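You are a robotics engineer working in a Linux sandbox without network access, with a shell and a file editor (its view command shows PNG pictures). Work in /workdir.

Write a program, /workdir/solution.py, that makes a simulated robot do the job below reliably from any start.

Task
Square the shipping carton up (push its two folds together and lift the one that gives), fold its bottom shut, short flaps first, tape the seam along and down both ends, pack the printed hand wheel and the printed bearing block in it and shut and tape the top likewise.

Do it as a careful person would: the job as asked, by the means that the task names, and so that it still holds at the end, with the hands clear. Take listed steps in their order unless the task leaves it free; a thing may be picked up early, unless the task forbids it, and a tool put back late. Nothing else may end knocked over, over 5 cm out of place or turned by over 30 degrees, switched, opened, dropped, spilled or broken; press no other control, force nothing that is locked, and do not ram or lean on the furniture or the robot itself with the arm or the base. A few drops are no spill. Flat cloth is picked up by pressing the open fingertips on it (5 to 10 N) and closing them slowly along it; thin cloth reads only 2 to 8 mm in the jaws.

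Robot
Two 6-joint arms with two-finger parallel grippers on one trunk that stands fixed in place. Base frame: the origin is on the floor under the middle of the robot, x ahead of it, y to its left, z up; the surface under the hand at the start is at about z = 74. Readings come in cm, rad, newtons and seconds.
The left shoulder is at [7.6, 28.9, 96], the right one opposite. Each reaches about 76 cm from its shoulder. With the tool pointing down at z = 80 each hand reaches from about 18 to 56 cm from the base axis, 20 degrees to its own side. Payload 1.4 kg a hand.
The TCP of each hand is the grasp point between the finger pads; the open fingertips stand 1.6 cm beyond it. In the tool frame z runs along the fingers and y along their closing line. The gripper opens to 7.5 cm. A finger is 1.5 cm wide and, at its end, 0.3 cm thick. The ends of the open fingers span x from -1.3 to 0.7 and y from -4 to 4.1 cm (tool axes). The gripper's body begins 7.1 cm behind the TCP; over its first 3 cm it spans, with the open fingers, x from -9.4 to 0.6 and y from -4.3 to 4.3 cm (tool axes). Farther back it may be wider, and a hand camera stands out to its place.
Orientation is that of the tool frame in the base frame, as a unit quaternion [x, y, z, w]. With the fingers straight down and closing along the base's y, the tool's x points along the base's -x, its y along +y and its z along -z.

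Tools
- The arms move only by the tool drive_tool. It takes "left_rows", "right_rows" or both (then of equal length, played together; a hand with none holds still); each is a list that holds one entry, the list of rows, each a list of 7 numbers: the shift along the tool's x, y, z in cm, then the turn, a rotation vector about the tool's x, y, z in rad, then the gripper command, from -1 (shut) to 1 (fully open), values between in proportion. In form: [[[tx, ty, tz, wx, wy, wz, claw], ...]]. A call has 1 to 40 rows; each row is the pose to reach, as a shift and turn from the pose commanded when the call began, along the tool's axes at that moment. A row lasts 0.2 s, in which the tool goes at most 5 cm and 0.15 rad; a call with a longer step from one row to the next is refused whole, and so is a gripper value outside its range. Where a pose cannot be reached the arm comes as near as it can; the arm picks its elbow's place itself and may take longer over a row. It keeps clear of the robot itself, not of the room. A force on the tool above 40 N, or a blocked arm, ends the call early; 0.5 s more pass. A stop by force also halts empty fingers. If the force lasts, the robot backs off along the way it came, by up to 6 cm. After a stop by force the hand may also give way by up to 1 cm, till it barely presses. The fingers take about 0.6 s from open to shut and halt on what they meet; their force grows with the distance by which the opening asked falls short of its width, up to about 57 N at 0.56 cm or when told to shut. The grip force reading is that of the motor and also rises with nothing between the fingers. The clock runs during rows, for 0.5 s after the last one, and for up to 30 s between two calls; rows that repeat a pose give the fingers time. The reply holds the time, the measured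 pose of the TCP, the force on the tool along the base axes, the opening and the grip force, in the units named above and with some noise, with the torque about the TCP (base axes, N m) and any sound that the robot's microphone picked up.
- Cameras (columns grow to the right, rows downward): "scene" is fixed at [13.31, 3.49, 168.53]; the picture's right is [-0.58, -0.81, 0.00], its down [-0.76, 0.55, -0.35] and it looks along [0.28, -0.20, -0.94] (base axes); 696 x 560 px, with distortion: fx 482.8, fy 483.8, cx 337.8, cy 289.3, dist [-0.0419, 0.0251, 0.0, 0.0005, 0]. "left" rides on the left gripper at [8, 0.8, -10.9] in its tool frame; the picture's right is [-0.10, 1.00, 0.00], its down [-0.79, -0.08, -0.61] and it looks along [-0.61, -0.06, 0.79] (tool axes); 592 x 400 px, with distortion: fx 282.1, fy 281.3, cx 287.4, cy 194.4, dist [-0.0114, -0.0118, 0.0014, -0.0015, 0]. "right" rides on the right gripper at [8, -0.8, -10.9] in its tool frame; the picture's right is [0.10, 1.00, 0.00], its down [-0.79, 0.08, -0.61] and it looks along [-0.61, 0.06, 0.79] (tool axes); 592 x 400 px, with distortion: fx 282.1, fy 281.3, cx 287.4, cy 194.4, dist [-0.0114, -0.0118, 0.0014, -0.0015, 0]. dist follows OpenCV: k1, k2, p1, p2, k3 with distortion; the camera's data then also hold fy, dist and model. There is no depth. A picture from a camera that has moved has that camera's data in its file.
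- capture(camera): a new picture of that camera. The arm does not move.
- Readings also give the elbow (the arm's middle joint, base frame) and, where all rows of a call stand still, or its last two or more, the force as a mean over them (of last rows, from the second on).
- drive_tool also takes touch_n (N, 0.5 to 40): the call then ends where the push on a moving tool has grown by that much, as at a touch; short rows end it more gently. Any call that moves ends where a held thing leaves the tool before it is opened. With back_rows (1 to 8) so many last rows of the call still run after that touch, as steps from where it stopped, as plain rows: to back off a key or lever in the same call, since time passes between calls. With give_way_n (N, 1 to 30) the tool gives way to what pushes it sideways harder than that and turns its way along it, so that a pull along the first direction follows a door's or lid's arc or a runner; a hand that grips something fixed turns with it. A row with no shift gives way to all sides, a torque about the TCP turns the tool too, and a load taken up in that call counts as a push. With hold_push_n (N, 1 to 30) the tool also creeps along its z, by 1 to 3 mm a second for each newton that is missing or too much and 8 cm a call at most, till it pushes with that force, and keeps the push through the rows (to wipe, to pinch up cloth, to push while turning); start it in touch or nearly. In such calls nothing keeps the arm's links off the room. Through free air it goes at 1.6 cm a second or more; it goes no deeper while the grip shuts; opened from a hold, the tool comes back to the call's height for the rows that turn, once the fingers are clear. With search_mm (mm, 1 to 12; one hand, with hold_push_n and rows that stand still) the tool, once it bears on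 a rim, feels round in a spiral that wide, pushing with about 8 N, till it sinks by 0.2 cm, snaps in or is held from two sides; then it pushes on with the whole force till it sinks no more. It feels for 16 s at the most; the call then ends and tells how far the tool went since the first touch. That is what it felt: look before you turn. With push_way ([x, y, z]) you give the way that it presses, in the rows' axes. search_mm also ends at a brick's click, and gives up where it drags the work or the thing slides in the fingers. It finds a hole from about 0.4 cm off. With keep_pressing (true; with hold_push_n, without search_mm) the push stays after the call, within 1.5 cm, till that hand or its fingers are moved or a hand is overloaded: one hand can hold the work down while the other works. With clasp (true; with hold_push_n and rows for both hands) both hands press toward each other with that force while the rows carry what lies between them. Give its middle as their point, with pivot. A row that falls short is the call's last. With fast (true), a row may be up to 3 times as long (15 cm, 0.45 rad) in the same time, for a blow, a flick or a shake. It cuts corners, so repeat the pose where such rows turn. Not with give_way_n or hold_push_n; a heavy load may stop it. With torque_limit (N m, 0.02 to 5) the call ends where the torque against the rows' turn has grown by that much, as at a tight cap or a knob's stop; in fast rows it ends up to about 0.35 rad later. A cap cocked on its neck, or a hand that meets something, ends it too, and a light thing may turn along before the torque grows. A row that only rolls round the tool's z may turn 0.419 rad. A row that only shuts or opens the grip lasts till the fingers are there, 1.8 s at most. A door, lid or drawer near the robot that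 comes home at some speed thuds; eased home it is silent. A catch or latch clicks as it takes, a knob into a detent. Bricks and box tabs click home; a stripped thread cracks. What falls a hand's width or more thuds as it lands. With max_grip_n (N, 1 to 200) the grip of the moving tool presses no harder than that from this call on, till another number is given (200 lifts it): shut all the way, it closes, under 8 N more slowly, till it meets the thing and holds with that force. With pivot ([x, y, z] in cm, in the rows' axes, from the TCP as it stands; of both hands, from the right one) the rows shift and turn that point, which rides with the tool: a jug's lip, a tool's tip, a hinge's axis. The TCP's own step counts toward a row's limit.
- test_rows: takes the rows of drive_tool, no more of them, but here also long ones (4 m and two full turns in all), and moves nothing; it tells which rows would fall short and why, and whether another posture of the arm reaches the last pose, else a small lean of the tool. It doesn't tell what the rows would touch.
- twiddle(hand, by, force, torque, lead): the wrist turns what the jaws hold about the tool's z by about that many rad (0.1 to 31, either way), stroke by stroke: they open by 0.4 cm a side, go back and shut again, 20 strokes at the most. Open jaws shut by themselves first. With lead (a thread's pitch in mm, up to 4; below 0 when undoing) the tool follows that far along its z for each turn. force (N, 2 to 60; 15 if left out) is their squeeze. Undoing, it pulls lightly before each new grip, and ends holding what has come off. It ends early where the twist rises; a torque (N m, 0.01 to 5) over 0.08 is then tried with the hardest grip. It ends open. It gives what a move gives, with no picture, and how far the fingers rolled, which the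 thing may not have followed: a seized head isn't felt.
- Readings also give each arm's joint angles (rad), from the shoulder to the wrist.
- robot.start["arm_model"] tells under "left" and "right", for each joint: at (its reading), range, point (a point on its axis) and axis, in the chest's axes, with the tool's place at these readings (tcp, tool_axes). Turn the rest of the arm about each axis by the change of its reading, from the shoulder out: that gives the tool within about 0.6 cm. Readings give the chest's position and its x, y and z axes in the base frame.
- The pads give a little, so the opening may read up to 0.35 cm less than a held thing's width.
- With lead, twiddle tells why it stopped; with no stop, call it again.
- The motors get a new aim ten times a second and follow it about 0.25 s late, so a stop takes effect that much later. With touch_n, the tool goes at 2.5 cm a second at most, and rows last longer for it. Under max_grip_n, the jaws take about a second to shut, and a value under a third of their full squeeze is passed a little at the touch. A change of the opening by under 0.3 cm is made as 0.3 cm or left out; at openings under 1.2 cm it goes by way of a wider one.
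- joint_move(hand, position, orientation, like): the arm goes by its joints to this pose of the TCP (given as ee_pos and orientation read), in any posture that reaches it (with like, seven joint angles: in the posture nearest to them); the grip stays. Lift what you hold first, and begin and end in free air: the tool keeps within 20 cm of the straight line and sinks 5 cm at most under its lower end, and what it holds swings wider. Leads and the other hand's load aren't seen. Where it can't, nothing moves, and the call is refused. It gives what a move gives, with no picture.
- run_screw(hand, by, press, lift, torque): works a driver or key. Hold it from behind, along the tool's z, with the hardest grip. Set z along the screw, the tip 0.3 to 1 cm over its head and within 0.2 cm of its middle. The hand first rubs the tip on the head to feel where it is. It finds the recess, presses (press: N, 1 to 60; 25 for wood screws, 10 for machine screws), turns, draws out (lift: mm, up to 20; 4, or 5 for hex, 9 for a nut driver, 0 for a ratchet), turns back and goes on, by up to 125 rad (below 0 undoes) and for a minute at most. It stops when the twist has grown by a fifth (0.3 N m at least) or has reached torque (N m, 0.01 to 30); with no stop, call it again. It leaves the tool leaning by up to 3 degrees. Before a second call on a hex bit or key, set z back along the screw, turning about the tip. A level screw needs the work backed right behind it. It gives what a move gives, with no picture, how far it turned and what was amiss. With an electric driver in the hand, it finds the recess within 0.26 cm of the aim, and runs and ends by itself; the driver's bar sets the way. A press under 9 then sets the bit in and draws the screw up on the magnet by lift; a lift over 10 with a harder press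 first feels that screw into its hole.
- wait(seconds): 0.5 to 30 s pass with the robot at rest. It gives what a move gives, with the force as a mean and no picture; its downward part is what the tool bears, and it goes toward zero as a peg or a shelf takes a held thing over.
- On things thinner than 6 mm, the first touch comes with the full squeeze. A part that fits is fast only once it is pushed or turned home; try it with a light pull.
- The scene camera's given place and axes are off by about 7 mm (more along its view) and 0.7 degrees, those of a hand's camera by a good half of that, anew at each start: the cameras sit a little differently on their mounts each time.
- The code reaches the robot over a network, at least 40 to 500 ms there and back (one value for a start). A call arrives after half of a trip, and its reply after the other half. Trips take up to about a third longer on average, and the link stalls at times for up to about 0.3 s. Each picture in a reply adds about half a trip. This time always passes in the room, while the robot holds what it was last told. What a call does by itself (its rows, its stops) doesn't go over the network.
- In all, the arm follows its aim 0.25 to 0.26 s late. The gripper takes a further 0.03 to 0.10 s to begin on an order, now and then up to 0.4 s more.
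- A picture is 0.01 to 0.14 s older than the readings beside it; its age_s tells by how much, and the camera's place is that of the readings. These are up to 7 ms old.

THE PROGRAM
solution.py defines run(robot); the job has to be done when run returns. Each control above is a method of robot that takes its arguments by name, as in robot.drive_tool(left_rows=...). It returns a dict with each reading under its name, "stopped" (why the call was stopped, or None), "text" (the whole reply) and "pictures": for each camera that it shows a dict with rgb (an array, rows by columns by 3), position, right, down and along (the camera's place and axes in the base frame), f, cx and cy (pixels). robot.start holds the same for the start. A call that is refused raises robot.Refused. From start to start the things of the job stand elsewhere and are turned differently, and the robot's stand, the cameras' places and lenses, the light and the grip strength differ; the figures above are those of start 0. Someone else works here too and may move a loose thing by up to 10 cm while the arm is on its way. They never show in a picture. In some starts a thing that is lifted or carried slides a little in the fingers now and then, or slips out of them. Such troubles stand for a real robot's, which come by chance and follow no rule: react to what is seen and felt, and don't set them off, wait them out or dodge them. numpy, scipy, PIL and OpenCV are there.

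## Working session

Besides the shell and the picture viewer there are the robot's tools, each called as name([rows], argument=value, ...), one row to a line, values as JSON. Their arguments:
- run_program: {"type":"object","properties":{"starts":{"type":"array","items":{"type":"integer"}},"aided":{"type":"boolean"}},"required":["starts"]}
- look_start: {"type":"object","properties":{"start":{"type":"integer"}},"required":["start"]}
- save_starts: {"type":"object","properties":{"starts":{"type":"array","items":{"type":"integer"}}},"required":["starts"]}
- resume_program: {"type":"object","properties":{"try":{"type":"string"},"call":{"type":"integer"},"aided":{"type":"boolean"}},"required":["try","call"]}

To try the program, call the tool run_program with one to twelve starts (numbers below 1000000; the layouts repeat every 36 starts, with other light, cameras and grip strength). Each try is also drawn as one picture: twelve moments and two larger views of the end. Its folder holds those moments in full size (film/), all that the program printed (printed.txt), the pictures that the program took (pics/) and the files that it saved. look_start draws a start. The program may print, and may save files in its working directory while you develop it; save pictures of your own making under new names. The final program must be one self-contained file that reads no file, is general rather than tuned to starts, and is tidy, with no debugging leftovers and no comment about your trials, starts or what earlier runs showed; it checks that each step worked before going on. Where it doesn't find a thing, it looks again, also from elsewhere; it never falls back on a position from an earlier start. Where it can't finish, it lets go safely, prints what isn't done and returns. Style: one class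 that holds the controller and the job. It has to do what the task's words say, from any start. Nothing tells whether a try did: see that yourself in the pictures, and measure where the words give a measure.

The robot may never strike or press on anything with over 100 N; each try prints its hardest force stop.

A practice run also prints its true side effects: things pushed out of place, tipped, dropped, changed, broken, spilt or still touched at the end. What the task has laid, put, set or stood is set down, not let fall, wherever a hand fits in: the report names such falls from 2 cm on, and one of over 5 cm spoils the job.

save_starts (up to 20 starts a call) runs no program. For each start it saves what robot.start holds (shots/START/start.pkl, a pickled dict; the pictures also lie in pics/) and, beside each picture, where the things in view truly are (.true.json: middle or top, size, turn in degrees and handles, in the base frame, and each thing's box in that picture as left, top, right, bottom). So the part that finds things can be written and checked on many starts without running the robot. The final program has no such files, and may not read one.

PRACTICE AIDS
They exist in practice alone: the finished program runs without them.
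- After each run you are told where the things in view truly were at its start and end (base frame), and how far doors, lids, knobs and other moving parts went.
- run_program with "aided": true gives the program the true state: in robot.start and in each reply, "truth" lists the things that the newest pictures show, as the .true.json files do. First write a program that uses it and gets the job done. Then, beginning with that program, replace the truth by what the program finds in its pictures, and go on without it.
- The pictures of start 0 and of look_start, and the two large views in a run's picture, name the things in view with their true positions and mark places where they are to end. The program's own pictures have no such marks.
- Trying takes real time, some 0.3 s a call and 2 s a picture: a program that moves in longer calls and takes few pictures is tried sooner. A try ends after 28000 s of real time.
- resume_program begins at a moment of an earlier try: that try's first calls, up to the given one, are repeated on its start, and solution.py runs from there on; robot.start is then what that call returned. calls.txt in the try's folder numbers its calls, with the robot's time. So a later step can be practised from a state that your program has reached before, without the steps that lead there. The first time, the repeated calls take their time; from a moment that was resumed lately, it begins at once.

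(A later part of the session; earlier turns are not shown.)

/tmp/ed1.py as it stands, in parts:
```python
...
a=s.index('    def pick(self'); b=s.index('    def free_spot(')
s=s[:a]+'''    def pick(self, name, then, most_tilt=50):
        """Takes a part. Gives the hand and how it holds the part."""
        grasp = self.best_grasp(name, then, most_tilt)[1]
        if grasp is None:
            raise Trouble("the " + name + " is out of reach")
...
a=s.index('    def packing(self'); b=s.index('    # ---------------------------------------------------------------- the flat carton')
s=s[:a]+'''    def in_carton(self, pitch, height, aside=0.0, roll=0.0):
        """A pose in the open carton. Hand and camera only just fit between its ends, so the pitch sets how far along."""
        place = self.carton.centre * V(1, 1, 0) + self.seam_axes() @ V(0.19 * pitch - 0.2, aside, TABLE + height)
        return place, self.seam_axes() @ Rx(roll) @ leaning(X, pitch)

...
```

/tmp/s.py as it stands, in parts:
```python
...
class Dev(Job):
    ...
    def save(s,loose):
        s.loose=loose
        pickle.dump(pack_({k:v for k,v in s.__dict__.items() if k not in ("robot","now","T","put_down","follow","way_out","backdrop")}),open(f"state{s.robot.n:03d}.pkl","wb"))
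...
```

```bash
cd /workdir; ls runs/123_start337; cat runs/123_start337/printed.txt; ls runs/123_start337/pics | grep png | tail -40; tail -130 runs/123_start337/calls.txt | cut -c1-200
```

```text
calls.txt
film
film.png
pics
printed.txt
solution.py
Not done: could not lay the gun ready nor do what comes after it. Last trouble: a pose is out of reach
438_scene.png
441_left.png
442_scene.png
445_left.png
447_scene.png
450_left.png
451_scene.png
454_left.png
456_scene.png
459_left.png
460_scene.png
463_left.png
465_scene.png
468_left.png
469_scene.png
472_left.png
474_scene.png
477_left.png
478_scene.png
481_left.png
483_scene.png
486_left.png
487_scene.png
490_left.png
492_scene.png
495_left.png
496_scene.png
499_left.png
501_scene.png
504_left.png
505_scene.png
508_left.png
510_scene.png
513_left.png
514_scene.png
517_left.png
519_scene.png
522_left.png
523_scene.png
526_left.png
366 987.5 s drive_tool
367 989.7 s drive_tool
368 990.5 s joint_move
369 990.7 s capture
370 994.6 s drive_tool
371 999.0 s drive_tool
372 999.7 s joint_move
373 1000.8 s wait
374 1000.9 s capture
375 1001.7 s capture
376 1010.4 s drive_tool
377 1013.9 s drive_tool
378 1015.0 s wait
379 1015.1 s capture
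380 1020.2 s capture
381 1029.3 s drive_tool
382 1032.0 s drive_tool
383 1033.1 s wait
384 1033.2 s capture
385 1041.1 s drive_tool
386 1041.2 s capture
387 1043.2 s wait
388 1043.3 s capture
389 1046.2 s drive_tool
390 1047.2 s wait
391 1047.3 s capture
392 1051.3 s capture
393 1053.9 s drive_tool
394 1055.0 s wait
395 1055.0 s capture
396 1059.2 s wait
397 1059.2 s capture
398 1062.1 s drive_tool
399 1063.1 s wait
400 1063.2 s capture
401 1067.3 s capture
402 1070.0 s drive_tool
403 1071.0 s wait
404 1071.1 s capture
405 1075.3 s wait
406 1075.3 s capture
407 1078.2 s drive_tool
408 1079.3 s wait
409 1079.3 s capture
410 1084.0 s capture
411 1086.7 s drive_tool
412 1087.7 s wait
413 1087.8 s capture
414 1091.8 s wait
415 1091.8 s capture
416 1094.7 s drive_tool
417 1095.8 s wait
418 1095.8 s capture
419 1100.9 s capture
420 1103.5 s drive_tool
421 1104.5 s wait
422 1104.6 s capture
423 1108.6 s wait
424 1108.7 s capture
425 1111.5 s drive_tool
426 1112.6 s wait
427 1112.7 s capture
428 1117.4 s capture
429 1120.1 s drive_tool
430 1121.1 s wait
431 1121.2 s capture
432 1125.2 s wait
433 1125.3 s capture
434 1128.1 s drive_tool
435 1129.2 s wait
436 1129.2 s capture
437 1134.2 s capture
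438 1136.9 s drive_tool
439 1137.9 s wait
440 1138.0 s capture
441 1142.2 s wait
442 1142.3 s capture
443 1145.2 s drive_tool
444 1146.2 s wait
445 1146.3 s capture
446 1151.2 s capture
447 1153.9 s drive_tool
448 1155.0 s wait
449 1155.0 s capture
450 1159.4 s wait
451 1159.4 s capture
452 1162.3 s drive_tool
453 1163.4 s wait
454 1163.5 s capture
455 1168.1 s capture
456 1171.0 s drive_tool
457 1172.0 s wait
458 1172.1 s capture
459 1176.2 s wait
460 1176.2 s capture
461 1179.1 s drive_tool
462 1180.2 s wait
463 1180.2 s capture
464 1184.3 s capture
465 1187.0 s drive_tool
466 1188.0 s wait
467 1188.1 s capture
468 1192.3 s wait
469 1192.4 s capture
470 1195.6 s drive_tool
471 1196.7 s wait
472 1196.8 s capture
473 1201.5 s capture
474 1204.2 s drive_tool
475 1205.2 s wait
476 1205.3 s capture
477 1209.5 s wait
478 1209.5 s capture
479 1212.5 s drive_tool
480 1213.5 s wait
481 1213.6 s capture
482 1218.4 s capture
483 1221.0 s drive_tool
484 1222.1 s wait
485 1222.2 s capture
486 1226.3 s wait
487 1226.4 s capture
488 1229.3 s drive_tool
489 1230.4 s wait
490 1230.4 s capture
491 1235.0 s capture
492 1237.7 s drive_tool
493 1238.8 s wait
494 1238.8 s capture
495 1242.9 s wait
```

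View /workdir/runs/123_start337/film.png

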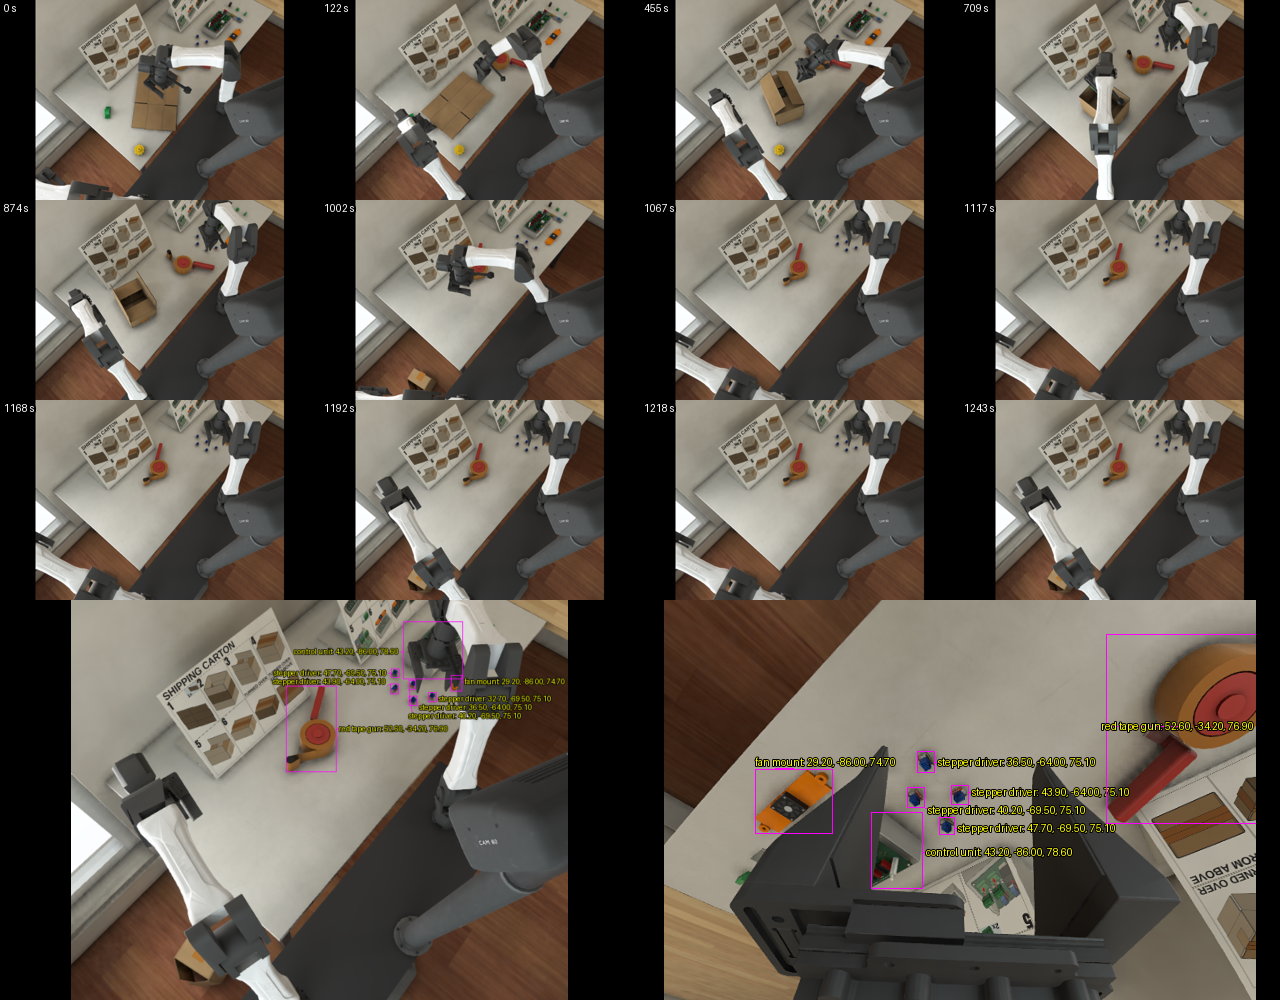

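```bash
cd /workdir; sed -n 318,378p runs/123_start337/calls.txt | cut -c1-200 | tr '\n' ';'; echo; ls runs/123_start337/pics | grep png | awk -F_ '$1>=330 && $1<=410' | tr '\n' ' '; cat src/5_tape.py
```

```text
318 812.2 s drive_tool;319 839.7 s wait;320 843.1 s drive_tool;321 847.0 s drive_tool;322 847.0 s capture;323 852.8 s drive_tool;324 856.3 s drive_tool;325 856.3 s capture;326 858.4 s drive_tool;327 861.7 s drive_tool;328 866.7 s drive_tool;329 869.1 s drive_tool;330 870.5 s drive_tool;331 873.6 s drive_tool;332 873.6 s capture;333 880.0 s drive_tool;334 880.1 s capture;335 882.5 s drive_tool;336 883.6 s drive_tool;337 884.8 s drive_tool;338 889.2 s drive_tool;339 890.4 s drive_tool;340 891.5 s drive_tool;341 892.7 s drive_tool;342 900.1 s drive_tool;343 901.1 s drive_tool;344 902.3 s drive_tool;345 903.5 s drive_tool;346 912.3 s drive_tool;347 913.2 s drive_tool;348 940.8 s wait;349 943.6 s drive_tool;350 948.6 s drive_tool;351 948.7 s capture;352 952.5 s drive_tool;353 960.8 s drive_tool;354 960.9 s capture;355 963.3 s drive_tool;356 965.3 s drive_tool;357 967.3 s drive_tool;358 971.9 s drive_tool;359 972.0 s capture;360 974.8 s drive_tool;361 976.2 s drive_tool;362 977.9 s drive_tool;363 979.0 s drive_tool;364 984.4 s drive_tool;365 985.9 s wait;366 987.5 s drive_tool;367 989.7 s drive_tool;368 990.5 s joint_move;369 990.7 s capture;370 994.6 s drive_tool;371 999.0 s drive_tool;372 999.7 s joint_move;373 1000.8 s wait;374 1000.9 s capture;375 1001.7 s capture;376 1010.4 s drive_tool;377 1013.9 s drive_tool;378 1015.0 s wait;
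335_scene.png 337_scene.png 353_scene.png 356_scene.png 363_scene.png 365_scene.png 383_scene.png 386_right.png 391_scene.png 401_scene.png 406_right.png 407_scene.png     # ---------------------------------------------------------------- the tape gun

    @staticmethod
    def gun_pose(gun, hold, grip=GUN_GRIP):
        return gun.centre + Rz(gun.yaw) @ grip, Rz(gun.yaw) @ hold

    @staticmethod
    def gun_load(hold, grip):
        return np.column_stack([(GUN_BALLS[:, :3] - grip) @ hold, GUN_BALLS[:, 3]])

    def taping_ease(self, gun):
        """How well the right hand can take the gun for taping as it lies."""
        pose = self.gun_pose(gun, GUN_HOLD)
        return self.ease("right", [pose, self.above(pose, 8)], 5.2, ("gun", "arm"))

    def take_gun(self, hold, grip=GUN_GRIP):
        """Takes the gun by its handle. Gives the place where it lay."""
        self.travel({"right": (*self.above(self.gun_pose(self.things["gun"], hold, grip), 8), 6.5)})
        gun = self.see_close("right", "gun")
        self.gun_home, self.gun_taken = self.gun_home if self.gun_taken else gun, True
        pose = self.gun_pose(gun, hold, grip)
        self.follow({"right": [self.above(pose, 5), pose]}, speed=1.5)
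        del self.things["gun"]
        if not 1.5 < self.grip(0, "right") < 3.2:
            self.follow({"right": [(*pose, 6.5), self.above(pose, 8)]})
            raise Trouble("the fingers missed the gun's handle")
        self.load["right"] = self.gun_load(hold, grip)
        self.put_down["right"] = lambda: self.bring_gun(gun, hold, grip)
        return gun

    def lift_gun(self, hold, grip=GUN_GRIP):
        self.follow({"right": [self.carrying(self.shifted("right", 7 * Z), hold, grip)]}, speed=1.2, hold=0)

    def bring_gun(self, goal, hold, grip=GUN_GRIP):
        self.give_room("right")
        pose = self.gun_pose(goal, hold, grip)
        self.travel({"right": self.carrying((pose[0] + 7 * Z, pose[1]), hold, grip)}, speed=2.5)
        self.set_gun_down(goal, hold, grip)

    @staticmethod
    def carrying(pose, hold, grip, share=1.0):
        return pushing("right", pose, ((GUN_MIDDLE - grip) @ hold, share * GUN_WEIGHT * Z))

    def set_gun_down(self, gun, hold, grip=GUN_GRIP):
        pose = self.gun_pose(gun, hold, grip)
        self.follow({"right": [self.carrying((pose[0] + 0.6 * Z, pose[1]), hold, grip), pose]}, speed=1)
        self.let_go("right", "gun")
        self.things["gun"] = gun
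        self.follow({"right": [self.above(pose, 8)]}, hold=0)

    def swivel_gun(self, goal):
        """Takes the gun from its handle's end and lays it at the goal."""
        gun, options = self.things["gun"], []
        for pitch, roll, back in product((0, 12, 24, 36), (0, -10, -20), (0, 2.5)):
            hold, grip = Rx(roll) @ Ry(-pitch) @ DOWN, GUN_GRIP - back * X
            poses = [self.gun_pose(place, hold, grip) for place in (gun, goal)]
            ease = self.ease("right", poses + [self.above(pose, 8) for pose in poses], 5.2, ("gun", "arm"))
            options.append((ease - pitch / 200 - back / 10 + roll / 50, hold, grip))
        _, hold, grip = top_rated(options)
        gun = self.take_gun(hold, grip)
        first, last = (self.gun_pose(place, hold, grip) for place in (gun, goal))
        if abs(first[0][1] - last[0][1]) > 12:
            self.lift_gun(hold, grip)
            return self.bring_gun(goal, hold, grip)
        self.follow({"right": [self.carrying((p + 2 * Z, R), hold, grip) for p, R in
                               (first, between(first, last, 0.5), last)]}, speed=1.2, turn=0.09, hold=0)
        self.set_gun_down(goal, hold, grip)

    def gun_rest(self):
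        """Where to lay the gun so that the hand gets the grip that taping needs: at home, or swung round near it."""
        if self.taping_ease(self.gun_home) >= 0.9:
            return self.gun_home
        handle = self.gun_pose(self.gun_home, DOWN)[0]
        handle[0] = min(handle[0], max(self.edge + 11, 33))
        places = [Thing(handle - Rz(yaw) @ GUN_GRIP, yaw) for yaw in range(20, 85, 5)]
        return max(places, key=lambda place: self.taping_ease(place) - place.yaw / 1000)

    # ---------------------------------------------------------------- taping

    def seam_axes(self):
        """Axes along the seam away from the robot, to its left and up."""
        return Rz(self.long_axis())

    def roller_pose(self, place, pitch):
        """The hand's pose that puts the gun's roller at a place, given in the seam's axes from the middle of the top.
        An offset to the side comes mostly from the gun sitting askew in the fingers."""
        gun = self.seam_axes() @ Ry(pitch) @ Rx(90) @ Ry(2 * self.offset[1])
        return self.rim() + BOARD / 2 * Z + self.seam_axes() @ place + gun @ (GUN_GRIP - ROLLER), gun @ GUN_HOLD

    def roller_command(self, place, pitch, force=(0, 0, 0)):
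        return pushing("right", self.roller_pose(place + self.trim + self.offset, pitch),
                       ((GUN_MIDDLE - GUN_GRIP) @ GUN_HOLD, GUN_WEIGHT * Z),
                       ((ROLLER - GUN_GRIP) @ GUN_HOLD, self.seam_axes() @ force))

    def roller(self):
        """Where the readings put the roller, in the seam's axes."""
        p, R = self.pose("right")
        return (p + R @ GUN_HOLD.T @ (ROLLER - GUN_GRIP) - self.rim() - BOARD / 2 * Z) @ self.seam_axes() - self.offset

    def roll(self, place, pitch, force=(0, 0, 0), steer=(1, 1, 1), tries=1, speed=0.8):
        """Moves the roller and corrects its place along the axes that are steered. Counts the rips of drawn tape."""
        rips = 0
        for _ in range(tries):
            self.follow({"right": [self.roller_command(place, pitch, force)]}, speed=speed)
            rips += self.heard.count("rip")
            error = (place - self.roller()) * steer
            self.trim = np.clip(self.trim + 0.7 * error, -2.5, 2.5)
            if np.abs(error).max() < 0.3:
                break
        return rips

    def feel(self, place, pitch, toward, force=2.5):
        """Pushes the gun on a face of the carton that it should meet at this place, and corrects the offset by that."""
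        for depth in (0, 1.5, 3):
            self.roll(place + depth * toward, pitch, force * toward, 1 - np.abs(toward))
            beyond = (self.roller() - place) @ toward
            if beyond < depth + 0.6:
                self.offset = self.offset + beyond * toward
                return
        raise Trouble("the gun does not meet the carton")

    def gun_joints(self, way):
        """The right arm's joint angles along a way of the roller, and the least room to their limits."""
        solved = [inverse("right", self.roller_pose(V(*place), pitch)) for *place, pitch in way]
        return np.array([q for q, _ in solved]), min(reach for _, reach in solved)

    def press_seam(self, along, stops, skews, way):
        """Ease and commands, one for each (height, force, opening), for the left hand to bear on both long flaps
        while the gun goes its way."""
        right, options = self.gun_joints(way)[0], []
        for skew, tilt in product(skews, (42, 50, 58)):
            R = leaning(heading(self.long_axis() + skew), tilt)
            poses = [(*touching("left", self.rim() + self.seam_axes() @ V(along, 0, BOARD / 2 + height), R, -force * Z,
                                V(0.6, 0, 1.6)), width) for height, force, width in stops]
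            left = np.tile(inverse("left", poses[-1])[0], (len(way), 1))
            room = self.clearance("left", left, stops[-1][2], ("carton",), right).min()
            options.append((min(self.ease("left", poses), room / 2 + 0.5) + room / 1000, poses))
        return top_rated(options)

    def flap_press(self):
        stops = (7, 0, 7.5), (4, 0, 7.5), (2, 6, 7), (1, 10.5, 6), (0.5, 13, 5.5), (0, 15, 5)
        return self.press_seam(-3, stops, (-25,), FAR_WAY)

    def anchor_press(self):
        stops = (5, 0, 1.5), (0.3, 0, 1.5), (0, 8, 1.5), (0, 13, 1.5), (0, 17, 1.5)
        return self.press_seam(5, stops, (-75, -60, -45), NEAR_WAY)

    def bear_down(self, poses):
        """Presses the left hand on the seam, through these poses or until it presses hard enough."""
        self.travel({"left": poses[0]})
        if self.way_out.get("right") is None:
            self.check_carton()
        self.way_out["left"] = lambda: self.follow({"left": [poses[1][:2], poses[0][:2]]}, speed=1.5, hold=0)
        for way in [poses[1:3]] + [[pose] for pose in poses[3:]]:
            self.follow({"left": way}, speed=1)
            if self.now["left_wrist_force"][2] > 24:
                return

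    def leave_seam(self):
        """Takes the roller off the carton and upward, which cuts the tape."""
        along, _, height = self.roller()
        along += 2 * np.sign(along) * (height < 0)
        pitch = np.interp(along, (-11, -7, -2, 3, 9), (46, 50, 65, 78, 86))
        self.follow({"right": [self.roller_command(V(along, 0, height), pitch)]}, speed=0.8)
        self.follow({"right": [self.roller_command(V(along, 0, 8), max(pitch, 60))]}, speed=1.5)

    def tape(self):
        """Holds the long flaps down and rolls tape up the far wall, along the seam and down the near wall."""
        self.trim, self.offset = np.zeros(3), np.zeros(3)
        self.give_room("right")
        rest = self.gun_rest()
        self.take_gun(GUN_HOLD)
        self.lift_gun(GUN_HOLD)
        self.bear_down(self.flap_press()[1])
        if self.tip("left")[2] > self.rim()[2] + 2.4:
            raise Trouble("the long flaps don't lie flat")
        self.set_flaps(1, 90)
        self.travel({"right": self.roller_command(V(7.5, -6, 5), 86)}, speed=2.5)
        self.way_out["right"] = self.leave_seam
        self.feel_for_carton()
        self.tape_wall(REACH, 88, -4.5 * X, (-2.6, -4, -5.2, -4, -2.6, -0.9))
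        self.tape_far_end()
        self.way_out.pop("left")()
        self.travel({"left": self.shifted("left", self.seam_axes() @ V(-2, 20, 2))})
        self.tape_top()
        self.roll_top(-7.7, 2)
        self.bear_down(self.anchor_press()[1])
        self.tape_near_end()
        self.tape_wall(-REACH, 36, V(4.2, 0, -0.5), (-2.6, -1.2, -2.6, -4, -5.2))
        self.rolled = True
        for hand in HANDS[::-1]:
            self.way_out.pop(hand)()
        self.bring_gun(rest, GUN_HOLD)

    def tape_wall(self, along, pitch, force, heights):
        """Rolls up and down a wall, and again a little to the side until the tape rips to the end of the way."""
        middle, total = self.offset[1], 0
        for attempt, aside in enumerate(ASIDE):
            self.offset[1] = middle + aside
            if attempt:
                self.roll(V(along + np.sign(along) * 0.8, 0, heights[0]), pitch, tries=2)
            rips = [self.roll(V(along, 0, height), pitch, force, (0, 1, 1)) for height in heights]
            total += sum(rips)
            if sum(rips) >= 2 and any(rips[-2:]):
                return
        if total < 4:
            raise Trouble("the tape does not take on the end wall")
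        self.offset[1] = middle

    def feel_for_carton(self):
        """Touches the carton's top and far wall with the gun, to learn how far off the readings are."""
        self.roll(V(7.5, -6, 3.2), 86)
        self.feel(V(7.5, -6, ROLLER_RADIUS), 86, -Z, 3.5)
        across = V(7.5, -6, 3), V(REACH + 2, 0, 3)
        self.follow({"right": [self.roller_command(place, 87) for place in across]}, hold=0)
        self.roll(V(REACH + 2, 0, -3), 88, tries=2, speed=1.5)
        self.feel(V(REACH, 0, -3), 88, -X)

    def roll_top(self, along, force=7):
        """Rolls to a place on the seam. Gives the count of rips, or None if the roller has dropped over an edge."""
        rips = self.roll(V(along, 0, ROLLER_RADIUS), np.interp(along, *SEAM_PITCH), -force * Z, (1, 1, 0))
        drop = ROLLER_RADIUS + 0.5 - self.roller()[2]
        if drop < 1:
            self.offset[2] -= drop
            return rips

    def land(self, along):
        """Sets the roller on the seam from above."""
        pitch = np.interp(along, *SEAM_PITCH)
        self.roll(V(along, 0, 3.2), pitch, tries=2)
        self.roll(V(along, 0, ROLLER_RADIUS), pitch, -3.5 * Z, (1, 1, 0))
        self.offset[2] += self.roller()[2] - ROLLER_RADIUS

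    def tape_far_end(self):
        """Lifts the roller over the far edge, sets it down and rolls back to that edge."""
        def climb():
            self.trim[0] = 0
            self.roll(V(REACH + 0.8, 0, -0.5), 88, steer=(0, 1, 0))
            self.roll(V(REACH + 0.3, 0, 3.2), 86, tries=2)
            self.land(7.6)
        climb()
        for along in (7.6, 8.4, 9.1, 9.7, 10.2):
            if self.roll_top(along) is None:
                return climb()

    def tape_top(self):
        """Rolls along the seam. Where the tape stops ripping, it sets the roller down anew, a little to the side."""
        along, ripped, attempt, middle = 7.6, 7.6, 0, self.offset[1]
        while along > -7.8:
            rips, reached = self.roll_top(along), self.roller()[0]
            along -= 0.9
            if rips and reached < ripped - 0.5:
                ripped, attempt, middle = reached, 0, self.offset[1]
            elif reached < ripped - 3.2:
                attempt += 1
                if attempt > 4:
                    raise Trouble("the tape does not take on the seam")
                self.trim[:2] = 0
                self.roll(V(reached, 0, 3.2), np.interp(reached, *SEAM_PITCH))
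                self.offset[1], along = middle + 1.25 * ASIDE[attempt], min(ripped + 0.5, 7.6)
                self.land(along)

    def tape_near_end(self):
        """Rolls on until the roller drops over the near edge, and feels for the wall below it."""
        for along in np.arange(-7.7, -15, -0.7):
            if self.roll_top(along, 6) is None:
                break
        else:
            raise Trouble("the gun does not find the near edge")
        self.offset[0] += self.roller()[0] + REACH - 0.6
        self.trim[0] = 0
        self.roll(V(-REACH - 1.2, 0, -1.5), 36, steer=(1, 1, 0))
        self.roll(V(-REACH - 1.2, 0, -3), 36, tries=2)
        self.feel(V(-REACH, 0, -3), 36, X)

    # ---------------------------------------------------------------- the job

    def next_step(self):
        """What is to be done next, by what was last seen: its name, the action and how often it may be tried."""
        carton, top = self.carton, self.taped > 0
        if not self.stands:
            return "find the things", self.survey, 3
        end, gun = "top" if top else "bottom", self.things["gun"]
        if self.taped == 2:
            if np.linalg.norm(gun.centre - self.gun_home.centre) > 2.5 or abs(wrap(gun.yaw - self.gun_home.yaw)) > 14:
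                return "put the tape gun back", lambda: self.swivel_gun(self.gun_home), 5
            return None
        if not standing(carton):
            if carton.shear < 30:
                return "open the flat carton", self.open_up, 16
            return "stand the carton " + ("on its bottom" if top else "up"), self.stand_up, 4
        if top != self.top_is_up():
            return "turn the carton over", self.tip_over, 4 * top
        for name in PARTS:
            fallen = "set down the " + name + " that fell into the carton"
            if top and name not in self.packed and not self.holds(self.things[name]):
                return "pack the " + name, lambda: self.pack(name), 6
            if top and name not in self.packed:
                return fallen, lambda: (self.repack if self.tries[fallen] < 5 else self.leave_fallen)(name), 9
        long, short = carton.flaps[int(top), ::2].min(), carton.flaps[int(top), 1::2].min()
        shorts, longs = (f"fold the {kind} {end} flaps" for kind in ("short", "long"))
        for_shorts, for_longs = (f"turn the carton for its {kind} {end} flaps" for kind in ("short", "long"))
        spread, place = f"spread the long {end} flaps", self.stands[top][0] if top else self.square_place()
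        across = self.stands_at(place, 90, np.clip(self.tries[for_shorts] / 2, 1 if top else 2, 2))
        # Short flaps that stand higher than this would jam the long ones.
        flat = 80 + 6 * across + 5 * self.tries[longs] - 2.5 * self.short_folds * (self.short_folds - 1)
        if long < 35 and short < flat:
            if not top and abs(carton.shear - 90) > 6 and carton.flaps[0, 1::2].max() < 20:
                if not self.stands_at(place, 90, 4):
                    return "turn the carton to square it", lambda: self.turn(place, 90), 4
                return "square the carton", self.twist, 5
            if not across:
                return for_shorts, lambda: self.turn(place, 90), 7
            if self.jammed or (short < 15 and 3.5 < carton.flaps[int(top), ::2].max() and not self.tries[spread]):
                return spread, self.spread, 4
            return shorts, lambda: self.fold(0), 10
        if long < 35:
            half_shut = carton.flaps[int(top), ::2].max() > 35
            if not self.stands_at(*self.stands[top], np.clip(self.tries[for_longs] / 2, 1 + half_shut, 2)):
                return for_longs, lambda: self.turn(*self.stands[top]), 9
            return longs, lambda: self.fold(1), 4
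        if not self.stands_at(*self.stands[top], 2) and self.tries["slide the carton to tape its " + end] < 3:
            return "slide the carton to tape its " + end, lambda: self.shove(*self.stands[top]), 3
        if self.taping_ease(gun) < 0.5:
            return "lay the gun ready", lambda: self.swivel_gun(self.gun_rest()), 10
        return "tape the " + end, self.tape, 5

    def let_loose(self):
        """After a trouble: draws the hands back and sets down what they still hold."""
        self.wait(1)
        for hand in HANDS:
            if self.load[hand] is not None and self.now[hand + "_width"] < 0.6:
                self.load[hand] = None
                del self.put_down[hand]
                if self.way_out.get(hand) == self.leave_seam:
                    del self.way_out[hand]
        for hand in HANDS[::-1]:
            self.attempt(lambda: self.withdraw(hand))
        for put_down in list(self.put_down.values()):
            put_down()

    def attempt(self, *actions):
        """Runs the actions, up to the first trouble. Tells whether there was none."""
        try:
            for action in actions:
                action()
            return True
        except (Trouble, self.robot.Refused) as trouble:
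            self.trouble = str(trouble)
            return False

    def run(self):
        while step := self.next_step():
            name, action, limit = step
            self.tries[name] += 1
            checks = [self.see_carton, self.find_missing] if self.stands else []
            if self.tries[name] > limit or not (self.attempt(action, *checks) or any(
                    self.attempt(self.let_loose, *checks) for _ in range(3))):
                self.attempt(self.let_loose)
                print("Not done: could not", name, "nor do what comes after it. Last trouble:", self.trouble)
                return
        print("Done: the carton is packed and taped.")


def run(robot):
    Job(robot).run()
```

```bash
cd /workdir; python3 - <<'E'
from PIL import Image, ImageDraw
names="337_scene 353_scene 356_scene 363_scene 365_scene 383_scene".split()
W=Image.new('RGB',(696*3,560*2))
for i,n in enumerate(names):
    im=Image.open(f'runs/123_start337/pics/{n}.png').convert('RGB'); ImageDraw.Draw(im).text((5,5),n,fill='yellow'); W.paste(im,(i%3*696,i//3*560))
W.resize((1566,840)).save('/tmp/a.png')
E
cat src/2_ctrl.py; grep -c . runs/123_start337/calls.txt; grep capture runs/123_start337/calls.txt | awk '$1>290 && $1<385' | tr '\n' ';'; ls runs/123_start337/pics | grep png | awk -F_ '$1>=290 && $1<=410' | tr '\n' ' '
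```

```text
class Job:
    def __init__(self, robot):
        self.robot, self.now = robot, robot.start
        self.slack = {hand: np.zeros(6) for hand in HANDS}
        self.command = {hand: self.read(hand) for hand in HANDS}
        self.width, self.adrift = {hand: 7.5 for hand in HANDS}, set()
        self.load = {hand: None for hand in HANDS}  # balls that cover what a hand holds
        self.put_down, self.way_out = {}, {}  # for a hand, how to be rid of what it holds, and how to leave the work
        self.random = np.random.default_rng(0)
        self.heard, self.trouble = "", "none"
        self.eye, self.lens_error = V(*robot.start["pictures"]["scene"]["position"]), np.zeros(4)
        self.backdrop = None  # the scene camera's first view, without the carton
        self.overhead = unit(self.eye - MIDDLE)[2] > 0.35  # else only the hands' cameras are of use
        self.edge, self.side = 20.0, 30.0  # the table's near and left edges
        self.leaflet = Thing(V(57, 8, TABLE), 0)  # the middle of its foot
        self.carton, self.seen = None, None  # as it should lie, and as it was last seen
        self.things, self.stands = {}, {}
        self.seen_close = None  # a thing that a hand's camera has just placed better than the scene camera can
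        self.gun_home, self.gun_taken = None, False
        self.packed, self.taped, self.rolled = set(), 0, False  # rolled: taped, but not yet seen to be
        self.tries, self.failed_grasps = Counter(), []
        self.jammed, self.short_folds = False, 0  # the short flaps: barred by a long one, and how often pushed in
        self.crease_height = 0.8  # of the flat carton's fold, for the fingertips
        self.trim = np.zeros(3)  # of the roller's command against its reading
        self.offset = np.zeros(3)  # of the roller's reading against the truth

    # ---------------------------------------------------------------- controller

    def read(self, hand):
        return V(*self.now[hand + "_ee_pos"]), Rot.from_quat(self.now[hand + "_orientation"]).as_matrix()

    def reading(self, hand):
        return actual(hand, self.read(hand), self.slack[hand])

    def aim(self, hand):
        return actual(hand, self.command[hand], self.slack[hand])

    def joints(self, hand):
        """Joint angles, with the give that the motors don't read."""
        read, told = inverse(hand, self.reading(hand))[0], inverse(hand, self.aim(hand))[0]
        return read + FLEX * np.clip(read - told, -0.3, 0.3)

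    def pose(self, hand):
        return forward(hand, self.joints(hand))

    def tip(self, hand):
        p, R = self.pose(hand)
        return p + R @ TIP

    def play(self, rows, **options):
        """Drives the hands through rows of (pose, opening)."""
        commands = {hand: [(nominal(hand, pose, self.slack[hand]), width) for pose, width in row]
                    for hand, row in rows.items()}
        self.heard = ""
        for first in range(0, max(map(len, rows.values())), 40):
            batch = {hand: commands[hand][first:first + 40] for hand in rows}
            call = {}
            for hand in batch:
                p0, R0 = self.command[hand]
                call[hand + "_rows"] = [[
                    [*map(float, R0.T @ (p - p0)), *map(float, Rot.from_matrix(R0.T @ R).as_rotvec()),
                     float(np.clip(width / 3.75 - 1, -1, 1))] for (p, R), width in batch[hand]]]
            self.now = self.robot.drive_tool(**call, **options)
            self.heard += "".join(line for line in self.now["text"].split("\n") if "heard" in line)
            stop = self.now["stopped"]
            short = re.search(r"(\w+) hand out of reach.*?row (\d+).*?short by ([\d.]+) cm", self.now["text"])
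            for hand in batch:
                poses = [self.command[hand]] + [pose for pose, _ in batch[hand]]
                self.command[hand], self.width[hand] = batch[hand][-1]
                if short:  # that row was the call's last
                    reached, missed = poses[int(short[2]) - 1:][:2]
                    lack = float(short[3]) / max(apart(reached, missed)[0], float(short[3]), 0.01)
                    self.command[hand] = between(missed, reached, lack * (hand == short[1]))
                    self.adrift.add(short[1])
                    if max(apart(self.command[hand], commands[hand][-1][0]) / V(3, 0.3)) > 1:
                        stop = stop or "the " + short[1] + " arm was held back"
            if stop:
                for hand in HANDS if self.now["stopped"] else batch:
                    self.command[hand] = self.read(hand)
                    self.adrift.add(hand)
                loosed = re.search(r"row (\d+) \((\w+) hand\): the held thing left", stop)
                if not loosed or self.load[loosed[2]] is not None or self.width[loosed[2]] < 1:
                    raise Trouble(stop)
                done = first + int(loosed[1]) - 1  # open fingers have only left what they pushed
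                self.follow({hand: [(*row[done][0], row[done][1])] for hand, row in rows.items()}, hold=0)
                return self.play({hand: row[done:] for hand, row in rows.items()}, **options)

    def settle(self, hand):
        """Rows count from the last command, which is only roughly known after a stop: this sets it anew."""
        p, R = self.command[hand]
        with suppress(self.robot.Refused):
            self.now = self.robot.joint_move(hand=hand, position=p.tolist(),
                                             like=list(self.now[hand + "_joint angles"]),
                                             orientation=Rot.from_matrix(R).as_quat().tolist())
            self.adrift.remove(hand)

    def follow(self, ways, speed=2.0, turn=0.11, hold=1, **options):
        """Moves the hands in step along straight lines. A way is a list of poses, each with an opening or without."""
        last = {hand: (*self.aim(hand), self.width[hand]) for hand in ways}
        rows = {hand: [] for hand in ways}
        for stops in zip(*ways.values()):
            goal = {hand: (*stop, last[hand][2])[:3] for hand, stop in zip(ways, stops)}
            count = max(1, *[int(np.ceil(max(apart(last[hand], goal[hand]) / V(speed, turn)))) for hand in ways])
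            for hand, share in product(ways, np.arange(1, count + 1) / count):
                width = last[hand][2] + share * (goal[hand][2] - last[hand][2])
                rows[hand].append((between(last[hand], goal[hand], share), width))
            last = goal
        self.play({hand: row + row[-1:] * hold for hand, row in rows.items()}, **options)

    def touch(self, hand, goal, lead=1.0):
        """Moves a hand toward a goal in short steps. Tells whether it met something after the lead, in which the
        joints' friction builds up."""
        start = self.aim(hand)
        way, length = unit(goal[0] - start[0]), np.linalg.norm(goal[0] - start[0])
        free = None
        for gone in np.arange(lead, length + 0.2, 0.35):
            self.follow({hand: [between(start, goal, gone / length)]}, speed=0.5, hold=2)
            push = -V(*self.now[hand + "_wrist_force"]) @ way
            free = min(push, 4) if free is None else free
            if push > max(free, 0) + 3.2:
                return True
        return False

    def shifted(self, hand, shift):
        return self.aim(hand)[0] + shift, self.aim(hand)[1]

    def grip(self, width, *hands, force=200):
        self.play({hand: [(self.aim(hand), width)] * 5 for hand in hands}, max_grip_n=force)
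        return min(self.now[hand + "_width"] for hand in hands)

    def wait(self, seconds):
        self.now = self.robot.wait(seconds=seconds)

    # ---------------------------------------------------------------- free moves

    def foot(self, y):
        """How far out the table is free in front of the leaflet."""
        x, middle, _ = self.leaflet.centre
        return x - 1 - sin(self.leaflet.yaw) * np.clip(y - middle, -21, 21)

    def clearance(self, hand, q, width=None, without=(), other=None):
        """Room between an arm at these joint angles and everything else; other is the other arm's joint angles."""
        middles, radii = arm_balls(hand, q, self.width[hand] if width is None else width, self.load[hand])
        x, y, z = np.moveaxis(middles, -1, 0)
        room = [np.where(x > self.edge - radii, z - TABLE, 99),
                np.max([(self.foot(y) - x) * cos(LEAN) + (z - TABLE) * sin(LEAN), z - 101,
                        y - self.leaflet.centre[1] - 22], 0),
                np.where(np.arange(len(radii)) < 4, 99, box_distance(middles, TRUNK)),
                np.linalg.norm(middles[..., :2] - POST, axis=-1) - POST_RADIUS]
        if self.carton and "carton" not in without:
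            room.append(box_distance(middles, carton_box(self.carton)))
        balls = [thing_balls(name, thing) for name, thing in self.things.items() if name not in without]
        for ball in balls:
            room.append((np.linalg.norm(middles[..., None, :] - ball[:, :3], axis=-1) - ball[:, 3]).min(-1))
        if "arm" not in without:
            second = OTHER[hand]
            there, sizes = arm_balls(second, self.joints(second) if other is None else other, self.width[second],
                                     self.load[second])
            room.append((np.linalg.norm(middles[..., None, :] - there[..., None, :, :], axis=-1) - sizes).min(-1) - 1)
        body = np.linalg.norm(middles[..., None, 12:, :] - middles[..., :6, None, :], axis=-1) - radii[:6, None]
        stretch = (x[..., 10] - 6) * np.cos(q[..., 0]) - (SIDE[hand] * y[..., 10] - 30) * np.sin(q[..., 0])
        return np.min([(np.min(room, 0) - radii).min(-1), (body - radii[12:]).min((-1, -2)) + 1.5, stretch - 8], 0)

    def route(self, hand, start, goal, other):
        """Closely spaced joint angles from start to goal: a straight line, bowed to keep clear of everything."""
        ends = self.clearance(hand, np.array([start, goal]), other=other) - 0.2

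        def path(bows, step):
            share = np.linspace(0, 1, int(np.abs(goal - start).max() / step) + 8)[:, None]
            return start + share * (goal - start) + np.sin(np.pi * share * V(1, 2)) @ np.reshape(bows, (-1, 2, 6))

        def lack(q, margin, growth):
            need = np.min([room + growth * np.abs(q - end).max(-1) for room, end in zip(ends, (start, goal))], 0)
            beyond = np.maximum(LOW + 0.01 - q, q - HIGH + 0.01).max(-1)
            short = np.minimum(need, margin) - self.clearance(hand, q, other=other)
            return np.maximum(short, 0) + 30 * np.maximum(beyond, 0)

        def cost(bows):
            q = path(bows, 0.12)
            middles = arm_balls(hand, q, self.width[hand], self.load[hand])[0][..., 12:, :]
            length = np.linalg.norm(np.diff(middles, axis=1), axis=-1).sum(1).mean(-1)
            return length + 0.5 * middles[..., -1, 2].max(1) + 8 * (lack(q, 3, 15) ** 2).sum(1)

        def slope(bows):
            costs = cost(bows + np.vstack([np.zeros(12), 0.005 * np.eye(12)]))
            return costs[0], (costs[1:] - costs[0]) / 0.005
        if lack(path(np.zeros(12), 0.04), 3, 15).max() < 0.3:
            return path(np.zeros(12), 0.04)[0]
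        for spread, margin in ((0, 2), (0.2, 2), (0.35, 1.2), (0.5, 1.2), (0.35, 0.3), (0.7, 0.3), (0.7, 0)):
            tries = self.random.normal(0, spread, (60 if spread else 1, 12)) * np.repeat((1, 0.4), 6)
            bows = minimize(slope, tries[np.argmin(cost(tries))], jac=True, method="L-BFGS-B", options={"maxfun": 25}).x
            if lack(path(bows, 0.04), margin, 3 * margin).max() < 0.3:
                return np.clip(path(bows, 0.04)[0], LOW, HIGH)
        raise Trouble("there is no free way for the " + hand + " arm")

    def travel(self, goals, speed=4.0):
        """Takes the hands through free air to their goals: poses, each with an opening or without."""
        if any(inverse(hand, goal)[1] < 0 for hand, goal in goals.items()):
            raise Trouble("a pose is out of reach")
        at = {hand: np.clip(inverse(hand, self.aim(hand))[0], LOW + 0.01, HIGH - 0.01) for hand in HANDS}
        ends = {hand: inverse(hand, goal)[0] for hand, goal in goals.items()}
        order = sorted(goals, key=lambda hand: -min(3, self.clearance(hand, ends[hand], other=at[OTHER[hand]])))
        rows, steps = {}, {}
        for hand in order:
            q = self.route(hand, at[hand], ends[hand], at[OTHER[hand]])
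            at[hand] = ends[hand]
            poses = list(zip(*forward(hand, q)))
            effort = np.cumsum([0] + [max(apart(a, b) / V(speed, speed / 32)) + 1e-9 for a, b in zip(poses, poses[1:])])
            marks = np.linspace(0, effort[-1], int(effort[-1]) + 2)[1:]
            steps[hand] = np.column_stack([np.interp(marks, effort, joint) for joint in q.T])
        count = max(map(len, steps.values()))
        padded = {hand: np.vstack([q] + [q[-1:]] * (count - len(q))) for hand, q in steps.items()}
        together = len(goals) == 2 and self.clearance("left", padded["left"], other=padded["right"]).min() >= min(
            2, self.clearance("left", padded["left"][[0, -1]], other=padded["right"][[0, -1]]).min() - 0.3)
        for hand in order:
            rows[hand] = [(pose, self.width[hand])
                          for pose in zip(*forward(hand, (padded if together else steps)[hand]))]
            rows[hand] += [(rows[hand][-1][0], (*goals[hand], self.width[hand])[2])]
        for group in [order] if together else [[hand] for hand in order]:
            self.play({hand: rows[hand] for hand in group})
        for hand in sorted(self.adrift & set(goals)):
            self.settle(hand)

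    def ease(self, hand, poses, width=None, without=("carton", "arm")):
        """How well an arm gets to these poses: at 1 it has room to spare, under 0 it can't."""
        solved = [inverse(hand, pose) for pose in poses]
        reach = min(room for _, room in solved) / 0.15
        if reach < 0:
            return reach - 1
        return min(reach, (self.clearance(hand, np.array([q for q, _ in solved]), width, without).min() + 0.8) / 0.8, 1)

    def best_pair(self, options, width):
        """Of several ways for each hand, the two that the arms can best go at the same time."""
        rated = [[(self.ease(hand, way, width), way,
                   arm_balls(hand, [inverse(hand, pose)[0] for pose in way], width)[0][:, :16])
                  for way in options[hand]] for hand in HANDS]

        def merit(pair):
            (ease, _, left), (other_ease, _, right) = pair
            room = (np.linalg.norm(left[:, :, None] - right[:, None], axis=-1) - RADII[:16, None] - RADII[:16]).min()
            return 2 * min(ease, other_ease, room / 2 - 0.5) + 0.1 * (ease + other_ease)
        return {hand: way for hand, (_, way, _) in zip(HANDS, max(product(*rated), key=merit))}

    def give_room(self, hand):
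        """Takes the other arm out of this one's way."""
        other = OTHER[hand]
        if SIDE[other] * self.aim(other)[0][1] < 35:
            self.travel({other: (V(30, 48 * SIDE[other], 97), Rz(35 * SIDE[other]) @ DOWN)})

    def withdraw(self, hand):
        """Draws a hand straight back from what it touches. Fingers leave the way they point, or upward."""
        if hand in self.way_out:
            self.way_out.pop(hand)()
        if self.clearance(hand, self.joints(hand)) > 3:
            return
        p, R = self.reading(hand)
        self.follow({hand: [(p, R)]}, hold=0)
        if self.load[hand] is None and self.now[hand + "_grasp_force"] > 5 and self.now[hand + "_width"] > 0.1:
            self.grip(4, hand)
        ways = [unit(up * Z - R[:, 2]) for up in (0, 0.5, 1, 3)]
        if self.load[hand] is not None and len(self.load[hand]) > 1:
            ways = [Z] + [unit(heading(angle) + up * Z) for angle in range(0, 360, 45) for up in (0.2, 1)]
        options = []
        for way, length in product(ways, (4, 8, 12, 17)):
            solved = [inverse(hand, (p + share * length * way, R)) for share in (0.3, 0.6, 1)]
            if min(reach for _, reach in solved) > 0:
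                room = np.minimum(self.clearance(hand, np.array([q for q, _ in solved])), 3.5)
                options.append((room @ (0.1, 0.1, 1) - length / 30, (p + length * way, R)))
        if options:
            self.follow({hand: [top_rated(options)[1]]}, speed=1.2)

495
294 747.6 s capture;295 747.8 s capture;298 756.0 s capture;305 773.7 s capture;307 781.0 s capture;322 847.0 s capture;325 856.3 s capture;332 873.6 s capture;334 880.1 s capture;351 948.7 s capture;354 960.9 s capture;359 972.0 s capture;369 990.7 s capture;374 1000.9 s capture;375 1001.7 s capture;379 1015.1 s capture;380 1020.2 s capture;384 1033.2 s capture;296_scene.png 299_left.png 304_scene.png 310_scene.png 311_scene.png 313_left.png 318_scene.png 324_scene.png 325_scene.png 328_scene.png 335_scene.png 337_scene.png 353_scene.png 356_scene.png 363_scene.png 365_scene.png 383_scene.png 386_right.png 391_scene.png 401_scene.png 406_right.png 407_scene.png 
```

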